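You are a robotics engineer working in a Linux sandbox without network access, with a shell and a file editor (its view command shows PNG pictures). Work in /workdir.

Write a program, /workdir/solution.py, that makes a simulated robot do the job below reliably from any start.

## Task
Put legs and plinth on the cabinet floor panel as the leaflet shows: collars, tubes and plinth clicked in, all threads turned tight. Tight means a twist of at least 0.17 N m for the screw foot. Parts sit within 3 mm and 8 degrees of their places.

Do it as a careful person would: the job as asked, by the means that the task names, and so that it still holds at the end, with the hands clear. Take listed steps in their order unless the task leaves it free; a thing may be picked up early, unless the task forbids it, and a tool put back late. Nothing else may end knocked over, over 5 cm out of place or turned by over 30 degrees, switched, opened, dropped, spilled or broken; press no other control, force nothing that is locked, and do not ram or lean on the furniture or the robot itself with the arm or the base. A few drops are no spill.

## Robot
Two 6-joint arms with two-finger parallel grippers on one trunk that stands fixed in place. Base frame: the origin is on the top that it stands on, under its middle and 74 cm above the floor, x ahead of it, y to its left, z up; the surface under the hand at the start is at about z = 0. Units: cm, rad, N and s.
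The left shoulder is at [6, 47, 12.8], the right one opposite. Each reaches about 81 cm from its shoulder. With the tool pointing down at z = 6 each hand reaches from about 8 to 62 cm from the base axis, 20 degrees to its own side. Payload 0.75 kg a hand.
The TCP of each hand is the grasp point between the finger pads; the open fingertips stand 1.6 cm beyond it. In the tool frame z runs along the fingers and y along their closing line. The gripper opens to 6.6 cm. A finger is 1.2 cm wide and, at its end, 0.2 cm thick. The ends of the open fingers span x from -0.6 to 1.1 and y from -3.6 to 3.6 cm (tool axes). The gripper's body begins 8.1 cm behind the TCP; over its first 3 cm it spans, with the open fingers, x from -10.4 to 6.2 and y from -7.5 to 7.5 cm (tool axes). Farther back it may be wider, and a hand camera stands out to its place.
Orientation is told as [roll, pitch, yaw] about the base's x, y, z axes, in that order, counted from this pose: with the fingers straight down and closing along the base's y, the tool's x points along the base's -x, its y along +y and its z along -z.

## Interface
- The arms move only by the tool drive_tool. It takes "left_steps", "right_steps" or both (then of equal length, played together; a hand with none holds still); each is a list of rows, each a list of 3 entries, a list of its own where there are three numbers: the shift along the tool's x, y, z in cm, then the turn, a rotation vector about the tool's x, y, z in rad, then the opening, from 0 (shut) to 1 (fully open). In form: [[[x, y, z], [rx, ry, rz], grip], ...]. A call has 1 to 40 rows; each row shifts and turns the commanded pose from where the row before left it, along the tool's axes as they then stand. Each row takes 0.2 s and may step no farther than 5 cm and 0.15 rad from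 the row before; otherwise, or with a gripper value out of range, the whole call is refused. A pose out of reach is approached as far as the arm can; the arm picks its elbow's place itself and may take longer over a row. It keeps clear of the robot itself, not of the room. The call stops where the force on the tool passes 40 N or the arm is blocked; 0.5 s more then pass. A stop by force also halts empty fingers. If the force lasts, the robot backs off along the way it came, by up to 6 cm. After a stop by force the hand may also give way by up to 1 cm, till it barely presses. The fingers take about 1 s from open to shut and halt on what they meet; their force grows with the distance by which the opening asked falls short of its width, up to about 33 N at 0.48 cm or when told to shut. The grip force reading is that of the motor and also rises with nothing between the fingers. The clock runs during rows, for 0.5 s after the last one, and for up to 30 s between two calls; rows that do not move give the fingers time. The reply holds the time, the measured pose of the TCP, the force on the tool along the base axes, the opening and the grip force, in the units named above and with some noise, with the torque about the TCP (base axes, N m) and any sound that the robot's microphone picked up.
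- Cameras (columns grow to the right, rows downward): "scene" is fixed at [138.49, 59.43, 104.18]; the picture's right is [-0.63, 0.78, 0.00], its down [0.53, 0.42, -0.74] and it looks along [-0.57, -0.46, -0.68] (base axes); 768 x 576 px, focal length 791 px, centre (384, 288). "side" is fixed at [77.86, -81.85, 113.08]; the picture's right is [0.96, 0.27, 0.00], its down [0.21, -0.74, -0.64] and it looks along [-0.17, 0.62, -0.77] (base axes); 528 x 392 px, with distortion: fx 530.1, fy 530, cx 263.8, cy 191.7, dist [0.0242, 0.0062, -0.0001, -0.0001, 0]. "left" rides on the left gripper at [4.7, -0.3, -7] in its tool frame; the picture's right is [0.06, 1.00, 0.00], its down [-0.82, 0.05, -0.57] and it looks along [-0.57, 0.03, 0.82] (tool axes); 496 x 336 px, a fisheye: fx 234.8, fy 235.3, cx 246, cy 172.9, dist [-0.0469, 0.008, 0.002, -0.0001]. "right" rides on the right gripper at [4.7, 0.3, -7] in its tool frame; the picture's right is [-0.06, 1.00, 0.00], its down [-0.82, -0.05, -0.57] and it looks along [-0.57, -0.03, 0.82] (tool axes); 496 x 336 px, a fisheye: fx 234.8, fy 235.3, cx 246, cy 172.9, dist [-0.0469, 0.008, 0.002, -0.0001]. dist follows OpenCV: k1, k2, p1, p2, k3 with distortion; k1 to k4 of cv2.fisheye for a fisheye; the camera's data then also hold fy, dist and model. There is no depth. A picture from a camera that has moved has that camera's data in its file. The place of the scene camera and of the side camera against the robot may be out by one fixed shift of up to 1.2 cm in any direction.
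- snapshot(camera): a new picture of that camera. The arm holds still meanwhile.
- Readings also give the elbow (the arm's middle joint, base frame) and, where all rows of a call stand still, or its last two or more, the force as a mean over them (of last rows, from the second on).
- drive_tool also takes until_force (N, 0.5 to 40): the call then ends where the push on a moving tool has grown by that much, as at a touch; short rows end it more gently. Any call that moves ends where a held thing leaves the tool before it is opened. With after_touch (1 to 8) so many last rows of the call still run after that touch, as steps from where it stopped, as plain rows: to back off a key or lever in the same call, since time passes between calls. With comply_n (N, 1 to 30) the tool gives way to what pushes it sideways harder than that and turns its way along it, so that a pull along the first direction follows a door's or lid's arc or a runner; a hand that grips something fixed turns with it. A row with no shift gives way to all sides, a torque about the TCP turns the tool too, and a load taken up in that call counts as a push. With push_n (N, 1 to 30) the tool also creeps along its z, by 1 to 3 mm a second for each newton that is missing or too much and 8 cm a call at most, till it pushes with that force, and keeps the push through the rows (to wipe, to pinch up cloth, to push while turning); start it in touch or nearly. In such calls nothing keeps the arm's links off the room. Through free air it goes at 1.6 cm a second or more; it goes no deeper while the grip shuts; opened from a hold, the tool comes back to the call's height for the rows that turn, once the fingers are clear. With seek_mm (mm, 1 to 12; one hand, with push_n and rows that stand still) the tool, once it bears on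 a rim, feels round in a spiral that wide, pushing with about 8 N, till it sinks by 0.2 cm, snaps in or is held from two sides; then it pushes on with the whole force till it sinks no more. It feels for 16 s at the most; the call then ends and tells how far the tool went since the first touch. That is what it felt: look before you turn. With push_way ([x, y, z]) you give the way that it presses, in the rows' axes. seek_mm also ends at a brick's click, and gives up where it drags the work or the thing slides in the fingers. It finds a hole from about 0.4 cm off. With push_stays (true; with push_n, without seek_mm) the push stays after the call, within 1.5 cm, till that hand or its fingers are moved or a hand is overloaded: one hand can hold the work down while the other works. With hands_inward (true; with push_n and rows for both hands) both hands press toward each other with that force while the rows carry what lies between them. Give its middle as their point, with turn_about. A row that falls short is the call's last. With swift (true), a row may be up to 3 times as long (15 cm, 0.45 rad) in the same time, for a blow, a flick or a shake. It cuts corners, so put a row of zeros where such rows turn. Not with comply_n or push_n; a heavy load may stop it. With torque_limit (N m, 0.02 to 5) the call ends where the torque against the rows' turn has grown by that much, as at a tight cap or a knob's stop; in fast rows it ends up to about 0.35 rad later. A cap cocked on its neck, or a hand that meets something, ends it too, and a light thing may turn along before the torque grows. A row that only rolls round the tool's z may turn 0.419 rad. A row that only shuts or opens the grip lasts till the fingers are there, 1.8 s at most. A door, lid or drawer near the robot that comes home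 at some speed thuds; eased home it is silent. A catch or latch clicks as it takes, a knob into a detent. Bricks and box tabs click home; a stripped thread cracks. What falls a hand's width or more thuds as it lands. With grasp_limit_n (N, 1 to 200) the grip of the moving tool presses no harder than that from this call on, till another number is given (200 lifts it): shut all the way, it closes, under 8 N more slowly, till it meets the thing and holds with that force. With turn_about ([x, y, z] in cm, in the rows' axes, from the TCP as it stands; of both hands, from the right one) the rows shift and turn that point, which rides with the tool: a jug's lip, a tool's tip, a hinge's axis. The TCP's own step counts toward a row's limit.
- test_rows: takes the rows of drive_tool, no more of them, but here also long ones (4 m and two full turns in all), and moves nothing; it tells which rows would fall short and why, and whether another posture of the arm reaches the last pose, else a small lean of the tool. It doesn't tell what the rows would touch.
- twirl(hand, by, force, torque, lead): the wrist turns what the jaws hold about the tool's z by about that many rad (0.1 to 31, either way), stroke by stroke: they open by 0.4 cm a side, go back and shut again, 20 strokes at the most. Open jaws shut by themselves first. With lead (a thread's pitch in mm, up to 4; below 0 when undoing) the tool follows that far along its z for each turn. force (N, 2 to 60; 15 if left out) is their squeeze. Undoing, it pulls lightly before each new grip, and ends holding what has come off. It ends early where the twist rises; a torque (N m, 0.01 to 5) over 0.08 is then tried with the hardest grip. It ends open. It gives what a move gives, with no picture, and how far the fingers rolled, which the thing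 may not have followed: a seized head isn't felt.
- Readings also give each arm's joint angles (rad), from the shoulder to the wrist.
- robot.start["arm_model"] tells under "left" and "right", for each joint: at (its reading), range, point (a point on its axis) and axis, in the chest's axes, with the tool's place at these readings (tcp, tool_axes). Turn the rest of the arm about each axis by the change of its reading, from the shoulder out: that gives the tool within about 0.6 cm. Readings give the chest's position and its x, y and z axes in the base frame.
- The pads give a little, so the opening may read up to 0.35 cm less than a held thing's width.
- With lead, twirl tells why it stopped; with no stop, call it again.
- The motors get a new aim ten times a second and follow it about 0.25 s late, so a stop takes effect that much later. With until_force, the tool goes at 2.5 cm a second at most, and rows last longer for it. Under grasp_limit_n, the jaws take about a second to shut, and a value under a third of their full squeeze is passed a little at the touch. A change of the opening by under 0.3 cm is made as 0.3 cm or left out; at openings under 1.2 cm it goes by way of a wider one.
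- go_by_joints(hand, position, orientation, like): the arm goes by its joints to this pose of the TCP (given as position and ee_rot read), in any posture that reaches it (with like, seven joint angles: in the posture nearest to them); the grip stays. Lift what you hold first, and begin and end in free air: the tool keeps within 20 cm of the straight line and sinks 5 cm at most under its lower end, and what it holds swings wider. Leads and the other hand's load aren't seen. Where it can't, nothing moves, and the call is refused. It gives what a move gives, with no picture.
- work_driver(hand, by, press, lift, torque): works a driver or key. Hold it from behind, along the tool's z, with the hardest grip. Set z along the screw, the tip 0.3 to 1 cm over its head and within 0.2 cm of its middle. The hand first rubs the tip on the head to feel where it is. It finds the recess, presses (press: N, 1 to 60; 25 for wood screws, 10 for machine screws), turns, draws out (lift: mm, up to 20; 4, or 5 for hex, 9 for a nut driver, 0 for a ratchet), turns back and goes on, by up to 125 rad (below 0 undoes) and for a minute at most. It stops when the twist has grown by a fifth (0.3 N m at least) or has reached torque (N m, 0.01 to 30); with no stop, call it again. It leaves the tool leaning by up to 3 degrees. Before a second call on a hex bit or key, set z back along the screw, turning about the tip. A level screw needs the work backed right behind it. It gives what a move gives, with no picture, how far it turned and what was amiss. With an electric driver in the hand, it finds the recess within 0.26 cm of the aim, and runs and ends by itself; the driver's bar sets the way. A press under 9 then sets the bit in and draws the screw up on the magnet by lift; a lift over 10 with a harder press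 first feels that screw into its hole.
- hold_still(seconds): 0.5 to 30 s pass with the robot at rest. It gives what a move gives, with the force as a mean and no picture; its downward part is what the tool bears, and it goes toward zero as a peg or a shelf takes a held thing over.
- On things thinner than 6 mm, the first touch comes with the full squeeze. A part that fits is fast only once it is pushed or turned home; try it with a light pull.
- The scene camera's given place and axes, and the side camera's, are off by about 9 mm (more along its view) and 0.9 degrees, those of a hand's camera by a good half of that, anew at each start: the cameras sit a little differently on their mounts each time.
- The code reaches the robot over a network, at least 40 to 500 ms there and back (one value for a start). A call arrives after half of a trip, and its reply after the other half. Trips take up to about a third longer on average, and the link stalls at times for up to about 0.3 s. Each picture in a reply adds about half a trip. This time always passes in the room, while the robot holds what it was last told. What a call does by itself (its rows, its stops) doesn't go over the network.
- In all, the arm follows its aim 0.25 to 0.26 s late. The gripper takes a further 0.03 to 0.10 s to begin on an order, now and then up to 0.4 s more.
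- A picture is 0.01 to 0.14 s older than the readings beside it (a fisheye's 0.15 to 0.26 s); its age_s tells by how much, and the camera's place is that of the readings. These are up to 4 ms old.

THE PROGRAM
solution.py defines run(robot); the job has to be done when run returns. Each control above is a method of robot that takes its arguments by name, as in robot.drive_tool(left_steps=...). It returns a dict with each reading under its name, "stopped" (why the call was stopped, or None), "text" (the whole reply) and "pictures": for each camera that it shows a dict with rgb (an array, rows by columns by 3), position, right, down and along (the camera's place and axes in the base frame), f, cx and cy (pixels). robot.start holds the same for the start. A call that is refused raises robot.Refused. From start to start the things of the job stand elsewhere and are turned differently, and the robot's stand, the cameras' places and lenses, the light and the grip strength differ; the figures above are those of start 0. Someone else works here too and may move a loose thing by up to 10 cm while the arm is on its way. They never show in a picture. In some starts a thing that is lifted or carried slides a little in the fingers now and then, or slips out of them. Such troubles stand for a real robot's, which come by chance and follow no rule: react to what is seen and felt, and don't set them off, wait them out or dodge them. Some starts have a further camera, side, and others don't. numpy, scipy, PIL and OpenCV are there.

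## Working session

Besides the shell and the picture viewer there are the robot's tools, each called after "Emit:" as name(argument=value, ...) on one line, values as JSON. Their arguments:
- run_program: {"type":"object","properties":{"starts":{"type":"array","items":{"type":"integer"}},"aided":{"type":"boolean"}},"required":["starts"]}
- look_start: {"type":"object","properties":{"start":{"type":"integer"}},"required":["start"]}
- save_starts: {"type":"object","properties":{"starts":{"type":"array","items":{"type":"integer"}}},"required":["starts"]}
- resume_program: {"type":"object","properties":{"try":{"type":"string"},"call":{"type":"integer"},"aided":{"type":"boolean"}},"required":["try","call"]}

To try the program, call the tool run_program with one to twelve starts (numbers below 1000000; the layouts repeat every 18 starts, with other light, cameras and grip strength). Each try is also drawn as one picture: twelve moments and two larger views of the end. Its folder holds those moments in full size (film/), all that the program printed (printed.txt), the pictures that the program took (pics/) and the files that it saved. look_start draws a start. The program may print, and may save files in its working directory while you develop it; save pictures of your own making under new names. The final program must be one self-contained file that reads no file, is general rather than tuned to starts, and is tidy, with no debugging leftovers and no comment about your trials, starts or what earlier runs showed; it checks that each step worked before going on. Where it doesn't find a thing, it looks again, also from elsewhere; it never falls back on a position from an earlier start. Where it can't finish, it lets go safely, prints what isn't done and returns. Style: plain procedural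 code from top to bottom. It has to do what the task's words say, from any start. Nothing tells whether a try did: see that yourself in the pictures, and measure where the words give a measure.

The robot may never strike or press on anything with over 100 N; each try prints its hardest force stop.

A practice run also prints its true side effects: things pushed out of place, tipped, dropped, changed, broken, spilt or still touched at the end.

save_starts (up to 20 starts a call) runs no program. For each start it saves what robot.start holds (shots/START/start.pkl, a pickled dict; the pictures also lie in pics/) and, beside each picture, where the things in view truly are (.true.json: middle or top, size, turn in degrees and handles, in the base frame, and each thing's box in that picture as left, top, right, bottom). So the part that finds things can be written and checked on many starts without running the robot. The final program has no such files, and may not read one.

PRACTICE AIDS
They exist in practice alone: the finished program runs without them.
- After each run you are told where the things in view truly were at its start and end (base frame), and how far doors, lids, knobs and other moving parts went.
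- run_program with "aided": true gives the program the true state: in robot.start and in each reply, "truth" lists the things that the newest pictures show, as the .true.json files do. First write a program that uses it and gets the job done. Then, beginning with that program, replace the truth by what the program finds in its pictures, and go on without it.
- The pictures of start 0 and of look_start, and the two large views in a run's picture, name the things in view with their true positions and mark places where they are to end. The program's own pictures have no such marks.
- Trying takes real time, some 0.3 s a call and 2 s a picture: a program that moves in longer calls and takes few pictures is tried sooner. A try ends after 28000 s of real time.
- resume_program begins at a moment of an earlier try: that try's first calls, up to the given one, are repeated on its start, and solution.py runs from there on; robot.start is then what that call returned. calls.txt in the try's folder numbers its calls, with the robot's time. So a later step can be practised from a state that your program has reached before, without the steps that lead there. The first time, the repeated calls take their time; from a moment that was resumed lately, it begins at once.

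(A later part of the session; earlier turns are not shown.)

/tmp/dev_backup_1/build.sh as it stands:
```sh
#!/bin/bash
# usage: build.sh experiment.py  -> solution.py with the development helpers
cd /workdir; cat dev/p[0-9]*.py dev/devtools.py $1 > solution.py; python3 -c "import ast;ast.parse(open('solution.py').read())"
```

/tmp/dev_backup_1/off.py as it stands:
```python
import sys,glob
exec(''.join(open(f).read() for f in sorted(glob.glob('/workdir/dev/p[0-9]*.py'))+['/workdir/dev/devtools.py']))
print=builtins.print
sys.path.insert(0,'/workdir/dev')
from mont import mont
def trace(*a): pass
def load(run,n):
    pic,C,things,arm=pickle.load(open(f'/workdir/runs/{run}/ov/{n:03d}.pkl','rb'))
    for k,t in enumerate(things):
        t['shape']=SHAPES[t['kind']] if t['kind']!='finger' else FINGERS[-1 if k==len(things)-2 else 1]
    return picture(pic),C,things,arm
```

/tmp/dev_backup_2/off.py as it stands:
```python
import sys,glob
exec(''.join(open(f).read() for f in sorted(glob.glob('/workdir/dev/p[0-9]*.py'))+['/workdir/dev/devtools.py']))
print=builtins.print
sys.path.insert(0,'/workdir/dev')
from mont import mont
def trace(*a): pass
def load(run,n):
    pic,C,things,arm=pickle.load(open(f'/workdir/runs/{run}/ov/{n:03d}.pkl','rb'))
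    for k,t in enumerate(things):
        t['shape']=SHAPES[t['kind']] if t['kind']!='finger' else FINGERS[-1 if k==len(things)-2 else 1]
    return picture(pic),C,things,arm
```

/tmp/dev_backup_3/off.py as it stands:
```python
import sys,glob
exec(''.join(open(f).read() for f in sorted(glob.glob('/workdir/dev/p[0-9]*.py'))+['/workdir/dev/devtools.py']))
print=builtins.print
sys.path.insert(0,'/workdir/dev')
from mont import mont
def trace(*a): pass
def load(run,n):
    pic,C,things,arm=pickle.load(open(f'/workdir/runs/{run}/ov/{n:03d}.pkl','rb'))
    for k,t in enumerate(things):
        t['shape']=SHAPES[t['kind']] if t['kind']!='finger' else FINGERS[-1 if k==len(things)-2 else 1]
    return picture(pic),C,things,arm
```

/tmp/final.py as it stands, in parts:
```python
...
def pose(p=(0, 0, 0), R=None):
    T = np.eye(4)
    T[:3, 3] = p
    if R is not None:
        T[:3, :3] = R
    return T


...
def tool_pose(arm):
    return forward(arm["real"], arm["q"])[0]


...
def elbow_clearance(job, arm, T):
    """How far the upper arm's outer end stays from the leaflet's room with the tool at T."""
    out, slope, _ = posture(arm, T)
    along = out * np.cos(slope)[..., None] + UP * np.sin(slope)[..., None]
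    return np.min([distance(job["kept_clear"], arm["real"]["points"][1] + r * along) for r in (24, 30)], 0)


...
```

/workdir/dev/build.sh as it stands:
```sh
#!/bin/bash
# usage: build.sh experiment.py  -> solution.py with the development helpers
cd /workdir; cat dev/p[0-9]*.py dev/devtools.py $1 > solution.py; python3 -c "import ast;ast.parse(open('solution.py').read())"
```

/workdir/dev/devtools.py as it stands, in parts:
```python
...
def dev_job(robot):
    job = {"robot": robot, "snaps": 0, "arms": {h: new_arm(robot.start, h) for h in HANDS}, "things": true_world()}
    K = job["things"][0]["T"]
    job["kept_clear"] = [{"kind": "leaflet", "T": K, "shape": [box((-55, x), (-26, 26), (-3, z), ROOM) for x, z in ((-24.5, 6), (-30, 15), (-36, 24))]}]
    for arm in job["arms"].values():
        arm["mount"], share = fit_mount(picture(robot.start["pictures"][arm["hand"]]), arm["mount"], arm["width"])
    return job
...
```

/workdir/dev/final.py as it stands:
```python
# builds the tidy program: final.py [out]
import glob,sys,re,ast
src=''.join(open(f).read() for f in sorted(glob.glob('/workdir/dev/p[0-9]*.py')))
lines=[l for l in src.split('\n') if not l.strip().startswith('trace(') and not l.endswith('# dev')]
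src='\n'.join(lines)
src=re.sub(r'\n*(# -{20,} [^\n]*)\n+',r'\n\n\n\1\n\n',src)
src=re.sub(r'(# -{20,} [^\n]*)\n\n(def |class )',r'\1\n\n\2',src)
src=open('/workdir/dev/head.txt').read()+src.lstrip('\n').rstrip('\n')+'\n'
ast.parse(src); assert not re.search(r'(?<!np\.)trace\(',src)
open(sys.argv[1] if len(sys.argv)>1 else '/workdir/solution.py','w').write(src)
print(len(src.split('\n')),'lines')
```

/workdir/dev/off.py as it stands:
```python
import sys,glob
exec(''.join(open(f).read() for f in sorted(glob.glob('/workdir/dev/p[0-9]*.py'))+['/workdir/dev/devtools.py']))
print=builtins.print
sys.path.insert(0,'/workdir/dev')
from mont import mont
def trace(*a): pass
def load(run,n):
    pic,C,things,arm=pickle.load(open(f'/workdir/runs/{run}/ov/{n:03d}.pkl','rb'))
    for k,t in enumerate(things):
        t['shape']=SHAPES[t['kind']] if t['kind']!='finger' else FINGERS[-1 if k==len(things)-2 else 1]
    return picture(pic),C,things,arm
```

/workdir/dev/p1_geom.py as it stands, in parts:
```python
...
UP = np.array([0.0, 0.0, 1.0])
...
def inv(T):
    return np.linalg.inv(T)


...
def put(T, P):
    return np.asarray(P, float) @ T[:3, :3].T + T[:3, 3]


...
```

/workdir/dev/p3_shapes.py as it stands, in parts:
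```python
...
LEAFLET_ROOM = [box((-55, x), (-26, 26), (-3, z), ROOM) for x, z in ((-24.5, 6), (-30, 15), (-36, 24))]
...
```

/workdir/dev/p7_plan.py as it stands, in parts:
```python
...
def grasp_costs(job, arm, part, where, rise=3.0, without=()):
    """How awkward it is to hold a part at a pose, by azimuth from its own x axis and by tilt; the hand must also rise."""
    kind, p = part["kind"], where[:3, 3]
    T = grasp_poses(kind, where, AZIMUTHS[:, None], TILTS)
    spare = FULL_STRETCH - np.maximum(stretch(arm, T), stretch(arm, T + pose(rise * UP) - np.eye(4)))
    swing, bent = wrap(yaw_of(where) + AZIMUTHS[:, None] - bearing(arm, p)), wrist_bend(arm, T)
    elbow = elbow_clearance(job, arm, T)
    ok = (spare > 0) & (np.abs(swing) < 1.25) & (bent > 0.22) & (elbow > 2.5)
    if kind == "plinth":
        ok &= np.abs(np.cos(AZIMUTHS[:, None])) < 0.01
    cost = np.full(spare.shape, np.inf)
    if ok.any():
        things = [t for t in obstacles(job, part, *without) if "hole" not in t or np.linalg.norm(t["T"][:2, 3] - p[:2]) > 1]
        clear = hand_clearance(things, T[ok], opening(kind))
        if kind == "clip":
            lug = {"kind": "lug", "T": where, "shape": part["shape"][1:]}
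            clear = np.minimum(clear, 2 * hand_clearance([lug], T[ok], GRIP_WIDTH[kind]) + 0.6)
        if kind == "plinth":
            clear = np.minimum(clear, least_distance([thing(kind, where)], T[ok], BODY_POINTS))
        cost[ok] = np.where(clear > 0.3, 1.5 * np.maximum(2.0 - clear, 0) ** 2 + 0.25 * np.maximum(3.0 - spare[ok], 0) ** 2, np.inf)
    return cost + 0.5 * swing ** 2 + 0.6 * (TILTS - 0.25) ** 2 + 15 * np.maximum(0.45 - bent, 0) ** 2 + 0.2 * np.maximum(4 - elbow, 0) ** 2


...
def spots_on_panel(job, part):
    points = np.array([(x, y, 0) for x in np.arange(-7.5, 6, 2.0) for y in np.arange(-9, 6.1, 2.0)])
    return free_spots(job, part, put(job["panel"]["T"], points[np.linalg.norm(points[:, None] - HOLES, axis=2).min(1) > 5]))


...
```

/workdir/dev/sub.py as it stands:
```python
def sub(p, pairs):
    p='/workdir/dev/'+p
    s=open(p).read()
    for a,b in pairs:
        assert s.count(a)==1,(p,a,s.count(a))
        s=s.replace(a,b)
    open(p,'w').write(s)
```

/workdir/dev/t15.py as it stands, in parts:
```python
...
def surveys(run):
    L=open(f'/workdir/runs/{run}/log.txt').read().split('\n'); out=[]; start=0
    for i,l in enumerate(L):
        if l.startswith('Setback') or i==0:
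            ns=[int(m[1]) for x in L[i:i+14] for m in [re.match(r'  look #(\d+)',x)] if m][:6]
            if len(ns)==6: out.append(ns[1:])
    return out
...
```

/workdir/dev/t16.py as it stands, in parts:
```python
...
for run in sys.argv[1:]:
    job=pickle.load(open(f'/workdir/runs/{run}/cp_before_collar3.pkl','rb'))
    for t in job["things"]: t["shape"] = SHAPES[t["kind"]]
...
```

```bash
cd /workdir/dev; cat > t17.py <<'E'
from off import *
import re
for run in sys.argv[1:]:
    job=pickle.load(open(f'/workdir/runs/{run}/cp_before_collar3.pkl','rb'))
    job['kept_clear'][0]['shape']=LEAFLET_ROOM
    L=open(f'/workdir/runs/{run}/log.txt').read().split('\n'); n=0
    for i,l in enumerate(L):
        m=re.match(r"CARRY t=(\S+) left (\w+) \[(.*?)\] -> \[(.*?)\].*tilt': ([\d.]+), 'from': ([\d.]+), 'to': ([\d.]+)",l)
        if m and float(m[4].split()[1])<10:
            j=next((k for k in range(i+1,len(L)) if L[k].startswith('CARRY')),len(L))
            looks=[int(x) for x in re.findall(r'look #(\d+)','\n'.join(L[i:j]))]
            arm=None
            for n in looks[:4]:
                a=load(run,n)[3]
                if a and a['hand']=='left': arm=a
            p=np.array([float(x) for x in m[4].split()])
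            T=tool_pose(arm); T=pose(T[:3,3]-3*UP,T[:3,:3])
            print(run,m[2],p,m[5],'elbow',elbow_clearance(job,arm,T).round(2),'shoulder rel board',put(inv(job['board']['T']),arm['real']['points'][1]),'leant' if 'leant' in ''.join(L[i:j]) else '')
E
python3 t17.py 021_start10 022_start10 022_start15 022_start7 022_start0 022_start13
```

```text
021_start10 clip [55.35  1.5   2.69] 0.6 elbow 1.12 shoulder rel board [-53.07  41.36  10.22] 
021_start10 clip [55.3   1.55  2.69] 0.6 elbow 0.58 shoulder rel board [-53.08  41.33  10.11] leant
022_start10 clip [55.38  1.48  2.69] 0.6 elbow 1.09 shoulder rel board [-53.08  41.38  10.08] 
022_start10 foot [55.33  3.47  2.71] 0.5 elbow 2.12 shoulder rel board [-53.11  41.37  10.08] 
022_start10 foot [ 49.77 -12.42   8.6 ] 1.0 elbow -0.12 shoulder rel board [-53.09  41.36  10.12] leant
022_start15 clip [55.85  2.43  2.7 ] 0.6 elbow 0.82 shoulder rel board [-53.74  41.17  10.11] 
022_start15 foot [55.84  4.37  2.71] 0.6 elbow 2.56 shoulder rel board [-53.73  41.17  10.1 ] 
022_start15 foot [52.81 -9.78  8.59] 1.0 elbow 18.12 shoulder rel board [-53.71  41.18  10.14] 
022_start15 foot [52.81 -9.74  8.59] 1.0 elbow 18.1 shoulder rel board [-53.84  41.17  10.24] 
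022_start15 foot [52.81 -9.74  8.59] 1.0 elbow -0.38 shoulder rel board [-53.57  41.22  10.14] leant
022_start7 clip [54.7   1.56  2.7 ] 0.6 elbow 0.94 shoulder rel board [-52.99  41.2    9.9 ] 
022_start7 foot [54.6   3.5   2.71] 0.5 elbow 2.05 shoulder rel board [-52.97  41.19   9.9 ] 
022_start7 foot [ 49.33 -11.06   8.6 ] 1.0 elbow 0.36 shoulder rel board [-52.94  41.17  10.01] 
022_start7 plinth [48.79  1.04  5.41] 0.5 elbow 2.26 shoulder rel board [-52.96  41.16   9.98] 
022_start0 clip [56.29  5.24  2.69] 0.6 elbow 1.28 shoulder rel board [-53.82  41.51  10.08] 
022_start0 foot [58.13  5.15  2.7 ] 0.7 elbow 2.88 shoulder rel board [-53.79  41.51  10.03] 
022_start0 foot [55.66 -7.52  8.59] 1.1 elbow 19.58 shoulder rel board [-53.75  41.49  10.07] 
022_start0 foot [55.69 -7.57  8.59] 1.1 elbow 19.58 shoulder rel board [-53.86  41.45  10.16] 
022_start0 foot [55.69 -7.57  8.59] 1.1 elbow 0.99 shoulder rel board [-53.68  41.49  10.12] leant
022_start0 plinth [51.29  6.17  5.4 ] 0.5 elbow 6.54 shoulder rel board [-53.84  41.39  10.03] 
022_start0 plinth [51.29  6.24  5.41] 0.5 elbow 6.5 shoulder rel board [-53.84  41.39  10.06] 
022_start0 plinth [51.28  6.25  5.41] 0.4 elbow 3.55 shoulder rel board [-53.83  41.4   10.08] 
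022_start13 clip [55.31  3.23  2.7 ] 0.6 elbow 1.34 shoulder rel board [-52.31  41.71  10.14] 
022_start13 foot [55.2   5.23  2.71] 0.5 elbow 2.5 shoulder rel board [-52.33  41.71  10.21] 
022_start13 foot [53.5  -8.08  8.6 ] 1.0 elbow -0.03 shoulder rel board [-52.31  41.71  10.24] 
022_start13 plinth [49.77  6.53  5.41] 0.4 elbow 4.48 shoulder rel board [-52.38  41.67  10.19] 
```

```bash
cd /workdir/dev; python3 - <<'E'
from sub import sub
sub('p7_plan.py',[("(elbow > 2.5)","(elbow > 1.8)"),("0.2 * np.maximum(4 - elbow, 0) ** 2","0.4 * np.maximum(3.5 - elbow, 0) ** 2"),
("for y in np.arange(-9, 6.1, 2.0)]","for y in np.arange(-8, 6.1, 1.4)]")])
E
python3 t16.py 022_start15 022_start7 022_start13; cd ..; dev/build.sh dev/e11.py
```

```text
022_start15 7.1 left at [64.54 31.54] az -0.52 tilt 0.6 clear 1.67 lug 0.51 spare 8.6 bent 0.54 elbow 12.0 swing -0.28 
      -> left at [55.84  4.47] az -0.52 tilt 0.6 clear 2.92 lug 0.51 spare 4.1 bent 0.65 elbow 1.8 swing 0.17
022_start15 3.5 right at [55.84  4.47] az 0.39 tilt 0.8 clear 1.28 lug 0.65 spare 0.2 bent 0.70 elbow 4.3 swing -0.41 
      -> right at [55.88 -8.03] az 0.39 tilt 0.8 clear 1.59 lug 0.65 spare 8.7 bent 0.43 elbow 13.5 swing -0.27
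022_start7 6.6 left at [63.24 30.69] az -0.52 tilt 0.6 clear 1.75 lug 0.51 spare 9.3 bent 0.53 elbow 12.2 swing -0.28 
      -> left at [54.81  3.51] az -0.52 tilt 0.6 clear 2.90 lug 0.51 spare 4.5 bent 0.64 elbow 2.0 swing 0.17
022_start7 3.3 right at [54.81  3.51] az 0.39 tilt 0.8 clear 1.31 lug 0.65 spare 0.3 bent 0.70 elbow 4.0 swing -0.41 
      -> right at [54.97 -8.99] az 0.39 tilt 0.8 clear 1.55 lug 0.65 spare 8.9 bent 0.42 elbow 13.4 swing -0.26
022_start13 6.0 left at [63.84 41.47] az -0.52 tilt 0.7 clear 1.49 lug 0.44 spare 12.4 bent 0.47 elbow 16.1 swing -0.42 
      -> left at [55.38  3.91] az -0.52 tilt 0.7 clear 1.79 lug 0.44 spare 5.6 bent 0.52 elbow 1.8 swing 0.20
022_start13 1.9 right at [55.38  3.91] az 0.39 tilt 0.8 clear 1.32 lug 0.65 spare 1.7 bent 0.65 elbow 5.2 swing -0.41 
      -> right at [55.47 -7.19] az 0.39 tilt 0.8 clear 1.58 lug 0.65 spare 9.3 bent 0.42 elbow 13.8 swing -0.27
```

Emit:
run_program(starts=[1000,1005,1015,1004,1016,1009,1011,1012], aided=true)

```text
start 1000: the program ran to its end; ended at 2385 s after 982 calls; force stops 0; side effects: none; picture: runs/025_start1000/film.png
truly, at the start (base frame, cm): plinth clip middle [63.5, 31.7, 1.7], turned 90.0 degrees; plinth clip middle [63.5, 40.7, 1.7], turned 90.0 degrees; leg collar middle [66.7, -20.5, 2.6], turned 90.0 degrees; leg tube middle [66.7, -29.5, 5.0], turned 90.0 degrees; screw foot middle [52.5, 31.7, 3.0], turned 90.0 degrees; leg collar middle [58.9, -29.5, 2.6], turned 90.0 degrees; leg tube middle [58.9, -20.5, 5.0], turned 90.0 degrees; screw foot middle [43.8, 31.7, 3.0], turned 90.0 degrees; leg collar middle [51.1, -20.5, 2.6], turned 90.0 degrees; leg tube middle [51.1, -29.5, 5.0], turned 90.0 degrees; screw foot middle [52.5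, 40.7, 3.0], turned 90.0 degrees; leg collar middle [43.3, -29.5, 2.6], turned 90.0 degrees; leg tube middle [43.3, -20.5, 5.0], turned 90.0 degrees; screw foot middle [43.8, 40.7, 3.0], turned 90.0 degrees; plinth middle [42.9, 5.5, 5.5], turned 90.0 degrees; leg leaflet middle [22.3, 6.9, 13.3], turned 86.0 degrees
truly, at the end (base frame, cm): plinth clip middle [55.2, 18.7, 5.9], turned 86.0 degrees; plinth clip middle [54.4, -8.3, 5.9], turned 88.0 degrees; leg collar middle [56.2, 18.7, 3.4], turned 168.0 degrees; leg tube middle [65.7, 18.4, 7.2], turned 167.0 degrees; screw foot middle [56.2, 18.7, 10.6], turned 75.0 degrees; leg collar middle [64.8, -8.6, 3.4], turned 132.0 degrees; leg tube middle [64.8, -8.6, 7.2], turned 80.0 degrees; screw foot middle [65.7, 18.4, 10.6], turned 127.0 degrees; leg collar middle [55.3, -8.3, 3.4], turned 96.0 degrees; leg tube middle [55.3, -8.3, 7.2], turned 111.0 degrees; screw foot middle [55.3, -8.3, 10.6], turned -18.0 degrees; leg collar middle [65.7, 18.4, 3.4], turned 110.0 degrees; leg tube middle [56.2, 18.7, 7.2], turned 159.0 degrees; screw foot middle [64.8, -8.6, 10.6], turned 52.0 degrees; plinth middle [51.2, 5.4, 7.3], turned 89.0 degrees; leg leaflet middle [22.3, 6.9, 13.3], turned 86.0 degrees

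start 1005: the program ran to its end; ended at 2199 s after 972 calls; force stops 0; side effects: none; picture: runs/025_start1005/film.png
truly, at the start (base frame, cm): plinth clip middle [63.5, 31.7, 1.7], turned 90.0 degrees; plinth clip middle [63.5, 40.7, 1.7], turned 90.0 degrees; leg collar middle [66.7, -20.5, 2.6], turned 90.0 degrees; leg tube middle [66.7, -29.5, 5.0], turned 90.0 degrees; screw foot middle [52.5, 31.7, 3.0], turned 90.0 degrees; leg collar middle [58.9, -29.5, 2.6], turned 90.0 degrees; leg tube middle [58.9, -20.5, 5.0], turned 90.0 degrees; screw foot middle [43.8, 31.7, 3.0], turned 90.0 degrees; leg collar middle [51.1, -20.5, 2.6], turned 90.0 degrees; leg tube middle [51.1, -29.5, 5.0], turned 90.0 degrees; screw foot middle [52.5, 40.7, 3.0], turned 90.0 degrees; leg collar middle [43.3, -29.5, 2.6], turned 90.0 degrees; leg tube middle [43.3, -20.5, 5.0], turned 90.0 degrees; screw foot middle [43.8, 40.7, 3.0], turned 90.0 degrees; plinth middle [42.9, 5.5, 5.5], turned 90.0 degrees; leg leaflet middle [20.5, 8.5, 13.3], turned 82.0 degrees
truly, at the end (base frame, cm): plinth clip middle [54.8, 18.8, 5.9], turned 86.0 degrees; plinth clip middle [52.7, -8.1, 5.9], turned 85.0 degrees; leg collar middle [55.8, 18.7, 3.4], turned 140.0 degrees; leg tube middle [65.3, 17.9, 7.2], turned 154.0 degrees; screw foot middle [55.8, 18.7, 10.6], turned -13.0 degrees; leg collar middle [63.1, -9.0, 3.4], turned 125.0 degrees; leg tube middle [63.1, -9.0, 7.2], turned 79.0 degrees; screw foot middle [65.3, 17.9, 10.6], turned 100.0 degrees; leg collar middle [53.6, -8.2, 3.4], turned 94.0 degrees; leg tube middle [53.6, -8.2, 7.2], turned 101.0 degrees; screw foot middle [53.6, -8.2, 10.6], turned 97.0 degrees; leg collar middle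 [65.3, 17.9, 3.4], turned 109.0 degrees; leg tube middle [55.8, 18.7, 7.2], turned 102.0 degrees; screw foot middle [63.1, -9.0, 10.6], turned 72.0 degrees; plinth middle [50.1, 5.6, 7.3], turned 86.0 degrees; leg leaflet middle [20.5, 8.5, 13.3], turned 82.0 degrees

start 1015: the program ran to its end; ended at 3056 s after 1274 calls; force stops 0; side effects: none; picture: runs/025_start1015/film.png
truly, at the start (base frame, cm): plinth clip middle [63.5, 31.7, 1.7], turned 90.0 degrees; plinth clip middle [63.5, 40.7, 1.7], turned 90.0 degrees; leg collar middle [66.7, -20.5, 2.6], turned 90.0 degrees; leg tube middle [66.7, -29.5, 5.0], turned 90.0 degrees; screw foot middle [52.5, 31.7, 3.0], turned 90.0 degrees; leg collar middle [58.9, -29.5, 2.6], turned 90.0 degrees; leg tube middle [58.9, -20.5, 5.0], turned 90.0 degrees; screw foot middle [43.8, 31.7, 3.0], turned 90.0 degrees; leg collar middle [51.1, -20.5, 2.6], turned 90.0 degrees; leg tube middle [51.1, -29.5, 5.0], turned 90.0 degrees; screw foot middle [52.5, 40.7, 3.0], turned 90.0 degrees; leg collar middle [43.3, -29.5, 2.6], turned 90.0 degrees; leg tube middle [43.3, -20.5, 5.0], turned 90.0 degrees; screw foot middle [43.8, 40.7, 3.0], turned 90.0 degrees; plinth middle [42.9, 5.5, 5.5], turned 90.0 degrees; leg leaflet middle [20.1, 9.1, 13.3], turned 94.0 degrees
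truly, at the end (base frame, cm): plinth clip middle [51.1, 18.9, 5.9], turned 87.0 degrees; plinth clip middle [49.8, -8.1, 5.9], turned 88.0 degrees; leg collar middle [52.1, 18.8, 3.4], turned 162.0 degrees; leg tube middle [61.6, 18.4, 7.2], turned 163.0 degrees; screw foot middle [52.1, 18.8, 10.6], turned 72.0 degrees; leg collar middle [60.3, -8.6, 3.4], turned 127.0 degrees; leg tube middle [60.3, -8.6, 7.2], turned 80.0 degrees; screw foot middle [61.6, 18.4, 10.6], turned 132.0 degrees; leg collar middle [50.8, -8.1, 3.4], turned 95.0 degrees; leg tube middle [50.8, -8.1, 7.2], turned 103.0 degrees; screw foot middle [50.8, -8.1, 10.6], turned 59.0 degrees; leg collar middle [61.6, 18.4, 3.4], turned 111.0 degrees; leg tube middle [52.1, 18.8, 7.2], turned 158.0 degrees; screw foot middle [60.3, -8.6, 10.6], turned 87.0 degrees; plinth middle [46.9, 5.6, 7.3], turned 87.0 degrees; leg leaflet middle [20.1, 9.1, 13.3], turned 94.0 degrees

start 1004: the program ran to its end; ended at 2760 s after 1197 calls; force stops 0; side effects: none; picture: runs/025_start1004/film.png
truly, at the start (base frame, cm): plinth clip middle [63.5, 31.7, 1.7], turned 90.0 degrees; plinth clip middle [63.5, 40.7, 1.7], turned 90.0 degrees; leg collar middle [66.7, -20.5, 2.6], turned 90.0 degrees; leg tube middle [66.7, -29.5, 5.0], turned 90.0 degrees; screw foot middle [52.5, 31.7, 3.0], turned 90.0 degrees; leg collar middle [58.9, -29.5, 2.6], turned 90.0 degrees; leg tube middle [58.9, -20.5, 5.0], turned 90.0 degrees; screw foot middle [43.8, 31.7, 3.0], turned 90.0 degrees; leg collar middle [51.1, -20.5, 2.6], turned 90.0 degrees; leg tube middle [51.1, -29.5, 5.0], turned 90.0 degrees; screw foot middle [52.5, 40.7, 3.0], turned 90.0 degrees; leg collar middle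 [43.3, -29.5, 2.6], turned 90.0 degrees; leg tube middle [43.3, -20.5, 5.0], turned 90.0 degrees; screw foot middle [43.8, 40.7, 3.0], turned 90.0 degrees; plinth middle [42.9, 5.5, 5.5], turned 90.0 degrees; leg leaflet middle [20.9, 8.6, 13.3], turned 88.0 degrees
truly, at the end (base frame, cm): plinth clip middle [55.9, -8.0, 5.9], turned 92.0 degrees; plinth clip middle [55.2, 18.9, 5.9], turned 91.0 degrees; leg collar middle [56.3, 19.0, 3.4], turned 146.0 degrees; leg tube middle [65.8, 19.2, 7.2], turned 168.0 degrees; screw foot middle [56.3, 19.0, 10.6], turned 77.0 degrees; leg collar middle [66.3, -7.8, 3.4], turned 131.0 degrees; leg tube middle [66.3, -7.8, 7.2], turned 83.0 degrees; screw foot middle [65.8, 19.2, 10.6], turned 74.0 degrees; leg collar middle [56.8, -8.0, 3.4], turned 100.0 degrees; leg tube middle [56.8, -8.0, 7.2], turned 108.0 degrees; screw foot middle [56.8, -8.0, 10.6], turned -6.0 degrees; leg collar middle [65.8, 19.2, 3.4], turned 126.0 degrees; leg tube middle [56.3, 19.0, 7.2], turned 115.0 degrees; screw foot middle [66.3, -7.8, 10.6], turned 86.0 degrees; plinth middle [51.9, 5.4, 7.3], turned 92.0 degrees; leg leaflet middle [20.9, 8.6, 13.3], turned 88.0 degrees

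start 1016: the program ran to its end; ended at 2042 s after 837 calls; force stops 0; side effects: none; picture: runs/025_start1016/film.png
truly, at the start (base frame, cm): plinth clip middle [63.5, 31.7, 1.7], turned 90.0 degrees; plinth clip middle [63.5, 40.7, 1.7], turned 90.0 degrees; leg collar middle [66.7, -20.5, 2.6], turned 90.0 degrees; leg tube middle [66.7, -29.5, 5.0], turned 90.0 degrees; screw foot middle [52.5, 31.7, 3.0], turned 90.0 degrees; leg collar middle [58.9, -29.5, 2.6], turned 90.0 degrees; leg tube middle [58.9, -20.5, 5.0], turned 90.0 degrees; screw foot middle [43.8, 31.7, 3.0], turned 90.0 degrees; leg collar middle [51.1, -20.5, 2.6], turned 90.0 degrees; leg tube middle [51.1, -29.5, 5.0], turned 90.0 degrees; screw foot middle [52.5, 40.7, 3.0], turned 90.0 degrees; leg collar middle [43.3, -29.5, 2.6], turned 90.0 degrees; leg tube middle [43.3, -20.5, 5.0], turned 90.0 degrees; screw foot middle [43.8, 40.7, 3.0], turned 90.0 degrees; plinth middle [42.9, 5.5, 5.5], turned 90.0 degrees; leg leaflet middle [21.0, 6.8, 13.3], turned 97.0 degrees
truly, at the end (base frame, cm): plinth clip middle [53.0, 19.1, 5.9], turned 85.0 degrees; plinth clip middle [51.0, -7.8, 5.9], turned 85.0 degrees; leg collar middle [53.9, 19.0, 3.4], turned 154.0 degrees; leg tube middle [63.4, 18.3, 7.2], turned 163.0 degrees; screw foot middle [53.9, 19.0, 10.6], turned 51.0 degrees; leg collar middle [61.5, -8.6, 3.4], turned 124.0 degrees; leg tube middle [61.5, -8.6, 7.2], turned 72.0 degrees; screw foot middle [63.4, 18.3, 10.6], turned 67.0 degrees; leg collar middle [52.0, -7.9, 3.4], turned 92.0 degrees; leg tube middle [52.0, -7.9, 7.2], turned 101.0 degrees; screw foot middle [52.0, -7.9, 10.6], turned -34.0 degrees; leg collar middle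 [63.4, 18.3, 3.4], turned 124.0 degrees; leg tube middle [53.9, 19.0, 7.2], turned 101.0 degrees; screw foot middle [61.5, -8.6, 10.6], turned 78.0 degrees; plinth middle [48.4, 5.9, 7.3], turned 86.0 degrees; leg leaflet middle [21.0, 6.8, 13.3], turned 97.0 degrees

start 1009: the program ran to its end; ended at 2442 s after 993 calls; force stops 1, the hardest at 40 N; side effects: none; picture: runs/025_start1009/film.png
truly, at the start (base frame, cm): plinth clip middle [63.5, 31.7, 1.7], turned 90.0 degrees; plinth clip middle [63.5, 40.7, 1.7], turned 90.0 degrees; leg collar middle [66.7, -20.5, 2.6], turned 90.0 degrees; leg tube middle [66.7, -29.5, 5.0], turned 90.0 degrees; screw foot middle [52.5, 31.7, 3.0], turned 90.0 degrees; leg collar middle [58.9, -29.5, 2.6], turned 90.0 degrees; leg tube middle [58.9, -20.5, 5.0], turned 90.0 degrees; screw foot middle [43.8, 31.7, 3.0], turned 90.0 degrees; leg collar middle [51.1, -20.5, 2.6], turned 90.0 degrees; leg tube middle [51.1, -29.5, 5.0], turned 90.0 degrees; screw foot middle [52.5, 40.7, 3.0], turned 90.0 degrees; leg collar middle [43.3, -29.5, 2.6], turned 90.0 degrees; leg tube middle [43.3, -20.5, 5.0], turned 90.0 degrees; screw foot middle [43.8, 40.7, 3.0], turned 90.0 degrees; plinth middle [42.9, 5.5, 5.5], turned 90.0 degrees; leg leaflet middle [22.1, 3.2, 13.3], turned 86.0 degrees
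truly, at the end (base frame, cm): plinth clip middle [54.3, -8.1, 5.9], turned 90.0 degrees; plinth clip middle [54.1, 18.9, 5.9], turned 90.0 degrees; leg collar middle [55.2, 18.9, 3.4], turned 165.0 degrees; leg tube middle [64.7, 18.9, 7.2], turned 156.0 degrees; screw foot middle [55.2, 18.9, 10.6], turned 74.0 degrees; leg collar middle [64.7, -8.1, 3.4], turned 128.0 degrees; leg tube middle [64.7, -8.1, 7.2], turned 128.0 degrees; screw foot middle [64.7, 18.9, 10.6], turned 86.0 degrees; leg collar middle [55.2, -8.1, 3.4], turned 97.0 degrees; leg tube middle [55.2, -8.1, 7.2], turned 105.0 degrees; screw foot middle [55.2, -8.1, 10.6], turned 75.0 degrees; leg collar middle [64.7, 18.9, 3.4], turned 128.0 degrees; leg tube middle [55.2, 18.9, 7.2], turned 160.0 degrees; screw foot middle [64.7, -8.1, 10.6], turned 63.0 degrees; plinth middle [50.6, 5.4, 7.3], turned 91.0 degrees; grey kit board middle [55.1, 5.5, 1.6], turned 90.0 degrees

start 1011: the program ran to its end; ended at 2904 s after 1247 calls; force stops 1, the hardest at 40 N; side effects: none; picture: runs/025_start1011/film.png
truly, at the start (base frame, cm): plinth clip middle [63.5, 31.7, 1.7], turned 90.0 degrees; plinth clip middle [63.5, 40.7, 1.7], turned 90.0 degrees; leg collar middle [66.7, -20.5, 2.6], turned 90.0 degrees; leg tube middle [66.7, -29.5, 5.0], turned 90.0 degrees; screw foot middle [52.5, 31.7, 3.0], turned 90.0 degrees; leg collar middle [58.9, -29.5, 2.6], turned 90.0 degrees; leg tube middle [58.9, -20.5, 5.0], turned 90.0 degrees; screw foot middle [43.8, 31.7, 3.0], turned 90.0 degrees; leg collar middle [51.1, -20.5, 2.6], turned 90.0 degrees; leg tube middle [51.1, -29.5, 5.0], turned 90.0 degrees; screw foot middle [52.5, 40.7, 3.0], turned 90.0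 degrees; leg collar middle [43.3, -29.5, 2.6], turned 90.0 degrees; leg tube middle [43.3, -20.5, 5.0], turned 90.0 degrees; screw foot middle [43.8, 40.7, 3.0], turned 90.0 degrees; plinth middle [42.9, 5.5, 5.5], turned 90.0 degrees; leg leaflet middle [20.8, 3.4, 13.3], turned 79.0 degrees
truly, at the end (base frame, cm): plinth clip middle [54.8, 18.4, 5.9], turned 88.0 degrees; plinth clip middle [55.1, -8.6, 5.9], turned 89.0 degrees; leg collar middle [55.9, 18.4, 3.4], turned 164.0 degrees; leg tube middle [65.4, 18.5, 7.2], turned 172.0 degrees; screw foot middle [56.1, -8.6, 10.6], turned 13.0 degrees; leg collar middle [65.5, -8.5, 3.4], turned 132.0 degrees; leg tube middle [65.5, -8.5, 7.2], turned 76.0 degrees; screw foot middle [55.9, 18.4, 10.6], turned 98.0 degrees; leg collar middle [56.1, -8.6, 3.4], turned 98.0 degrees; leg tube middle [56.1, -8.6, 7.2], turned 105.0 degrees; screw foot middle [65.5, -8.5, 10.6], turned 46.0 degrees; leg collar middle [65.4, 18.5, 3.4], turned 118.0 degrees; leg tube middle [55.9, 18.4, 7.2], turned 166.0 degrees; screw foot middle [65.4, 18.5, 10.6], turned 98.0 degrees; plinth middle [51.4, 4.9, 7.3], turned 91.0 degrees; grey kit board middle [55.1, 5.5, 1.6], turned 90.0 degrees

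start 1012: the program ran to its end; ended at 2452 s after 1057 calls; force stops 0; side effects: none; picture: runs/025_start1012/film.png
truly, at the start (base frame, cm): plinth clip middle [63.5, 31.7, 1.7], turned 90.0 degrees; plinth clip middle [63.5, 40.7, 1.7], turned 90.0 degrees; leg collar middle [66.7, -20.5, 2.6], turned 90.0 degrees; leg tube middle [66.7, -29.5, 5.0], turned 90.0 degrees; screw foot middle [52.5, 31.7, 3.0], turned 90.0 degrees; leg collar middle [58.9, -29.5, 2.6], turned 90.0 degrees; leg tube middle [58.9, -20.5, 5.0], turned 90.0 degrees; screw foot middle [43.8, 31.7, 3.0], turned 90.0 degrees; leg collar middle [51.1, -20.5, 2.6], turned 90.0 degrees; leg tube middle [51.1, -29.5, 5.0], turned 90.0 degrees; screw foot middle [52.5, 40.7, 3.0], turned 90.0 degrees; leg collar middle [43.3, -29.5, 2.6], turned 90.0 degrees; leg tube middle [43.3, -20.5, 5.0], turned 90.0 degrees; screw foot middle [43.8, 40.7, 3.0], turned 90.0 degrees; plinth middle [42.9, 5.5, 5.5], turned 90.0 degrees; leg leaflet middle [18.5, 4.0, 13.3], turned 98.0 degrees
truly, at the end (base frame, cm): plinth clip middle [53.5, -9.0, 5.9], turned 88.0 degrees; plinth clip middle [55.0, 17.9, 5.9], turned 87.0 degrees; leg collar middle [56.1, 17.8, 3.4], turned 162.0 degrees; leg tube middle [65.5, 17.3, 7.2], turned 164.0 degrees; screw foot middle [56.1, 17.8, 10.6], turned 63.0 degrees; leg collar middle [64.0, -9.7, 3.4], turned 124.0 degrees; leg tube middle [64.0, -9.7, 7.2], turned 86.0 degrees; screw foot middle [65.5, 17.3, 10.6], turned 97.0 degrees; leg collar middle [54.5, -9.1, 3.4], turned 94.0 degrees; leg tube middle [54.5, -9.1, 7.2], turned 97.0 degrees; screw foot middle [54.5, -9.1, 10.6], turned 66.0 degrees; leg collar middle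 [65.5, 17.3, 3.4], turned 113.0 degrees; leg tube middle [56.1, 17.8, 7.2], turned 158.0 degrees; screw foot middle [64.0, -9.7, 10.6], turned 60.0 degrees; plinth middle [50.7, 4.6, 7.3], turned 87.0 degrees; grey kit board middle [55.1, 5.4, 1.6], turned 90.0 degrees
```

```bash
cd /workdir; python3 dev/final.py; for f in runs/025*/log.txt; do echo "$f: $(grep -hE '^(Setback|Stopping|Letting|Looking|Going|Not done|Legs and|Traceback)' $f | cut -c1-70 | uniq -c | tr -s ' ' | tr '\n' '|') leant $(grep -c leant $f)"; done
cat > dev/scr.py <<'E'
import sys,re
for d in sys.argv[1:]:
    print('==',d); cur=None; out=[]
    for l in open(d+'/log.txt'):
        if l.startswith('  strokes'): cur={'head':l.strip()[8:],'h':[],'p':[],'sq':[],'t':[],'w':[]}; out.append(cur)
        elif l.startswith('  height') and cur is not None:
            m=re.match(r'\s*height (\S+) panel \[(.*?)\] (\S+)',l); cur['h'].append(float(m[1])); cur['p'].append([float(x) for x in m[2].split()]+[float(m[3])])
        elif l.startswith('  stroke ') and cur is not None: cur['sq'].append(int(l.split()[1])); cur['w'].append(float(l.split()[2]))
        elif l.startswith('  tight') and cur is not None: cur['t'].append(f"{l.split()[1]}:{float(l.split()[2]):.2f}")
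    for c in out:
        n=len(c['t']); light=c['sq'][:len(c['sq'])-n-2] if n else c['sq']
        print(f"{c['head']:26s} light {[(s,light.count(s)) for s in sorted(set(light))]} wmin {min(c['w']):.2f} end {c['h'][-1]:.2f} panel {c['p'][0]} -> {c['p'][-n-1]} -> {c['p'][-1]}",*c['t'])
E
python3 dev/scr.py runs/025*
```

```text
1765 lines
runs/025_start1000/log.txt:  1 Legs and plinth are fitted.| leant 0
runs/025_start1004/log.txt:  2 Setback: a foot does not go down its thread.| 1 Legs and plinth are fitted.| leant 0
runs/025_start1005/log.txt:  1 Legs and plinth are fitted.| leant 0
runs/025_start1009/log.txt:  1 Setback: the right hand's picture does not match the kit.| 1 Legs and plinth are fitted.| leant 0
runs/025_start1011/log.txt:  1 Setback: a foot does not go down its thread.| 1 Legs and plinth are fitted.| leant 0
runs/025_start1012/log.txt:  2 Setback: a foot does not go down its thread.| 1 Legs and plinth are fitted.| leant 0
runs/025_start1015/log.txt:  2 Setback: a foot does not go down its thread.| 1 Legs and plinth are fitted.| leant 0
runs/025_start1016/log.txt:  1 Legs and plinth are fitted.| leant 0
== runs/025_start1000
right 1.0 [1.17 0.52]      light [(6, 33)] wmin 5.04 end 0.08 panel [-0.33, -0.15, -0.8] -> [-0.23, -0.24, -0.7] -> [-0.23, -0.25, -0.7] 12:0.27 12:0.22 12:0.18 14:0.28
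right 0.9 [ 1.69 -0.4 ]    light [(6, 10)] wmin 5.04 end -0.09 panel [-0.19, -0.25, -0.7] -> [-0.14, -0.41, -1.0] -> [-0.06, -0.38, -0.9] 12:0.16 12:0.25 12:0.13 14:0.29
left 0.8 [ 0.26 -1.18]     light [(6, 17)] wmin 5.04 end 0.05 panel [-0.05, -0.4, -0.8] -> [0.15, -0.61, -1.2] -> [0.04, -0.51, -1.4] 12:0.44 12:0.40
left 0.5 [ 0.52 -1.57]     light [(6, 10)] wmin 5.04 end 0.02 panel [0.08, -0.52, -1.4] -> [0.14, -0.59, -1.2] -> [0.09, -0.58, -1.2] 12:0.18 12:0.24 12:0.20 14:0.33
== runs/025_start1004
right 1.0 [1.2  0.55]      light [(6, 31), (8, 5), (10, 4), (12, 4)] wmin 0.00 end 0.23 panel [-0.41, -0.2, -0.0] -> [-0.24, -0.2, 0.1] -> [-0.24, -0.2, 0.1]
right 0.9 [1.07 0.55]      light [(6, 4)] wmin 5.03 end 0.18 panel [-0.19, -0.33, 0.1] -> [-0.2, -0.33, 0.1] -> [-0.16, -0.37, 0.1] 12:0.04 12:0.05 12:-0.05 14:0.25 14:0.24
right 0.9 [ 1.71 -0.38]    light [(6, 13)] wmin 5.04 end 0.02 panel [-0.13, -0.42, 0.2] -> [0.95, -0.36, 2.4] -> [0.91, -0.35, 2.0] 12:0.28 12:0.45
left 0.8 [ 0.17 -1.13]     light [(6, 18), (8, 4), (10, 4), (12, 4)] wmin 5.04 end 0.20 panel [0.85, -0.28, 2.2] -> [1.2, -0.3, 2.9] -> [1.2, -0.3, 2.9]
left 0.7000000000000001 [ 0.16 -1.01] light [(6, 4)] wmin 5.10 end 0.15 panel [0.87, 0.02, 1.7] -> [1.11, -0.21, 2.4] -> [0.91, -0.05, 1.5] 12:0.22 12:0.29 12:0.32
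left 0.6000000000000001 [ 0.56 -1.53] light [(6, 10)] wmin 5.04 end -0.02 panel [0.9, -0.07, 1.6] -> [0.94, -0.09, 2.0] -> [0.94, -0.07, 1.9] 12:0.23 12:0.26 12:0.23 14:0.34
== runs/025_start1005
right 1.0 [1.19 0.54]      light [(6, 24)] wmin 5.03 end -0.11 panel [-0.26, -0.19, -0.5] -> [-0.35, -0.43, -1.1] -> [-0.49, -0.58, -1.7] 12:0.00 12:0.07 12:0.06 14:0.26 14:0.35
right 0.9 [ 1.7  -0.39]    light [(6, 9)] wmin 5.03 end -0.07 panel [-0.51, -0.61, -1.7] -> [-0.84, -0.86, -3.1] -> [-1.19, -0.78, -4.1] 12:0.10 12:0.30 12:0.18 14:0.22 14:0.12 14:0.30
left 0.8 [ 0.34 -1.23]     light [(6, 16)] wmin 5.03 end 0.13 panel [-1.21, -0.75, -3.8] -> [-0.61, -0.98, -2.5] -> [-0.75, -0.83, -2.9] 12:0.33 12:0.25
left 0.5 [ 0.6 -1.5]       light [(6, 13)] wmin 5.03 end 0.02 panel [-1.08, -0.7, -4.3] -> [-0.81, -0.76, -4.7] -> [-0.83, -0.8, -4.4] 12:0.23 12:0.26 12:0.03 14:0.30
== runs/025_start1009
right 0.8 [1.05 0.14]      light [(6, 9), (8, 9)] wmin 0.00 end 0.36 panel [-0.15, -0.02, 0.0] -> [0.73, -0.18, 2.2] -> [0.73, -0.18, 2.2]
right 0.9 [0.96 0.57]      light [(6, 21)] wmin 5.04 end 0.02 panel [0.7, -0.44, 1.9] -> [-0.24, -0.86, -0.7] -> [-0.23, -0.82, -0.7] 12:0.19 12:0.26 12:0.26
right 0.9 [ 1.68 -0.41]    light [(6, 10)] wmin 5.07 end -0.04 panel [-0.28, -0.94, -1.0] -> [-0.05, -0.78, -0.8] -> [-0.12, -0.76, -0.9] 12:0.26 12:-0.15 12:0.20 14:0.22 14:0.27
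left 0.8 [ 0.23 -1.21]     light [(6, 16)] wmin 5.04 end 0.18 panel [-0.23, -0.72, -0.6] -> [-0.27, -0.57, 0.9] -> [-0.59, -0.33, -0.0] 12:0.53 12:0.48
left 0.5 [ 0.52 -1.58]     light [(6, 10)] wmin 5.07 end -0.00 panel [-0.57, -0.42, 0.1] -> [-0.35, -0.32, -0.0] -> [-0.44, -0.36, -0.1] 12:0.26 12:0.17 12:0.13 14:0.34
== runs/025_start1011
right 0.8 [1.02 0.24]      light [(6, 28), (8, 4), (10, 4), (12, 4)] wmin 5.04 end 0.22 panel [-0.53, -0.13, -0.7] -> [-0.53, -0.9, -1.2] -> [-0.53, -0.9, -1.2]
right 0.7000000000000001 [1.01 0.09] light [(6, 4)] wmin 5.04 end 0.16 panel [-0.53, -0.96, -1.1] -> [-0.59, -1.02, -1.3] -> [-0.58, -1.03, -1.5] 12:0.04 12:0.17 12:0.21 14:0.29 14:0.30
right 0.9 [ 1.67 -0.43]    light [(6, 13)] wmin 5.04 end 0.01 panel [-0.56, -1.08, -1.7] -> [0.46, -0.97, 0.4] -> [0.51, -0.96, 0.3] 12:0.37 12:0.21 12:-0.01 14:0.42
left 0.8 [ 0.28 -1.29]     light [(6, 15)] wmin 5.04 end 0.08 panel [0.32, -0.98, 1.0] -> [0.36, -1.03, 1.8] -> [0.18, -0.82, 1.1] 12:0.18 12:0.23 12:0.16 14:0.09 14:0.26 14:0.21 16:0.28
left 0.4 [ 0.54 -1.56]     light [(6, 10)] wmin 5.06 end -0.05 panel [0.17, -0.85, 1.0] -> [0.38, -0.94, 0.9] -> [0.41, -0.83, 0.5] 12:0.08 12:0.20 12:0.03 14:0.08 14:0.26 14:0.13 16:0.20 16:0.29
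== runs/025_start1012
right 1.0 [1.17 0.52]      light [(6, 4), (8, 4), (10, 4), (12, 4)] wmin 0.00 end 1.45 panel [-0.09, -0.17, -0.2] -> [-0.29, -0.37, -1.1] -> [-0.29, -0.37, -1.1]
right 0.9 [1.16 0.11]      light [(6, 4), (8, 4), (10, 4), (12, 4)] wmin 0.00 end 2.18 panel [-0.24, -0.36, -0.6] -> [-0.25, -0.33, -0.8] -> [-0.25, -0.33, -0.8]
right 0.9 [1.03 0.12]      light [(6, 4), (8, 4), (10, 14)] wmin 0.00 end 0.02 panel [-0.11, -0.27, -0.7] -> [-0.14, -0.57, -0.9] -> [-0.17, -0.63, -1.0] 12:0.31 12:0.34
right 0.9 [ 1.67 -0.29]    light [(6, 9)] wmin 5.05 end -0.05 panel [-0.16, -0.6, -1.1] -> [-0.92, -1.33, -3.0] -> [-0.76, -1.27, -2.9] 12:0.00 12:0.22 12:0.23 14:0.33 14:0.39
left 0.8 [ 0.34 -1.36]     light [(6, 12)] wmin 0.00 end -0.06 panel [-0.71, -1.2, -3.0] -> [-0.17, -1.36, -3.4] -> [-0.42, -1.19, -3.8] 12:0.31 12:0.26
left 0.6000000000000001 [ 0.57 -1.52] light [(6, 10)] wmin 5.03 end -0.07 panel [-0.34, -1.22, -3.9] -> [-0.42, -1.32, -3.3] -> [-0.44, -1.38, -3.3] 12:0.26 12:0.17 12:0.15 14:0.37
== runs/025_start1015
right 0.8 [1.03 0.24]      light [(6, 27), (8, 4), (10, 4), (12, 4)] wmin 5.04 end 0.34 panel [-0.69, -0.35, -1.2] -> [-2.95, -1.43, -7.6] -> [-2.95, -1.43, -7.6]
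right 0.7000000000000001 [ 1.31 -0.13] light [(6, 4), (8, 4), (10, 4), (12, 4)] wmin 5.08 end 0.20 panel [-2.81, -1.37, -7.8] -> [-3.47, -1.77, -9.8] -> [-3.47, -1.77, -9.8]
right 0.7000000000000001 [ 1.4  -0.17] light [] wmin 5.08 end 0.04 panel [-3.44, -1.74, -9.7] -> [-3.55, -1.82, -9.8] -> [-3.38, -1.73, -9.5] 12:0.46 12:0.43
right 0.6000000000000001 [ 1.8  -0.29] light [(6, 10)] wmin 5.08 end -0.03 panel [-3.39, -1.88, -9.4] -> [-3.52, -2.19, -9.6] -> [-3.4, -2.16, -9.5] 12:0.40 12:0.38
left 0.8 [ 0.24 -1.33]     light [(6, 13)] wmin 5.04 end -0.02 panel [-3.45, -2.2, -9.0] -> [-3.97, -1.55, -5.7] -> [-3.95, -1.51, -5.3] 12:0.39 12:0.39
left 0.30000000000000004 [ 0.43 -1.66] light [(6, 10)] wmin 5.08 end -0.04 panel [-4.0, -1.44, -4.9] -> [-4.22, -0.99, -3.6] -> [-4.19, -1.04, -3.4] 12:0.27 12:0.20 12:0.19 14:0.34
== runs/025_start1016
right 0.8 [1.05 0.13]      light [(6, 21)] wmin 5.04 end 0.01 panel [-0.16, -0.19, -0.1] -> [-1.26, -0.85, -3.7] -> [-1.34, -0.86, -3.8] 12:0.42 12:0.41
right 0.8 [ 1.76 -0.34]    light [(6, 10)] wmin 5.04 end -0.11 panel [-1.33, -0.88, -4.0] -> [-1.81, -0.98, -5.1] -> [-1.76, -0.97, -5.1] 12:0.18 12:0.09 12:0.26 14:0.33
left 0.8 [ 0.3  -1.27]     light [(6, 16)] wmin 5.04 end 0.05 panel [-1.76, -1.02, -4.9] -> [-1.79, -1.1, -4.1] -> [-1.81, -0.96, -4.6] 12:0.43 12:0.42
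left 0.5 [ 0.57 -1.52]     light [(6, 10)] wmin 5.07 end -0.02 panel [-1.77, -0.99, -4.7] -> [-2.36, -0.49, -3.1] -> [-2.42, -0.53, -3.0] 12:0.26 12:0.24
```

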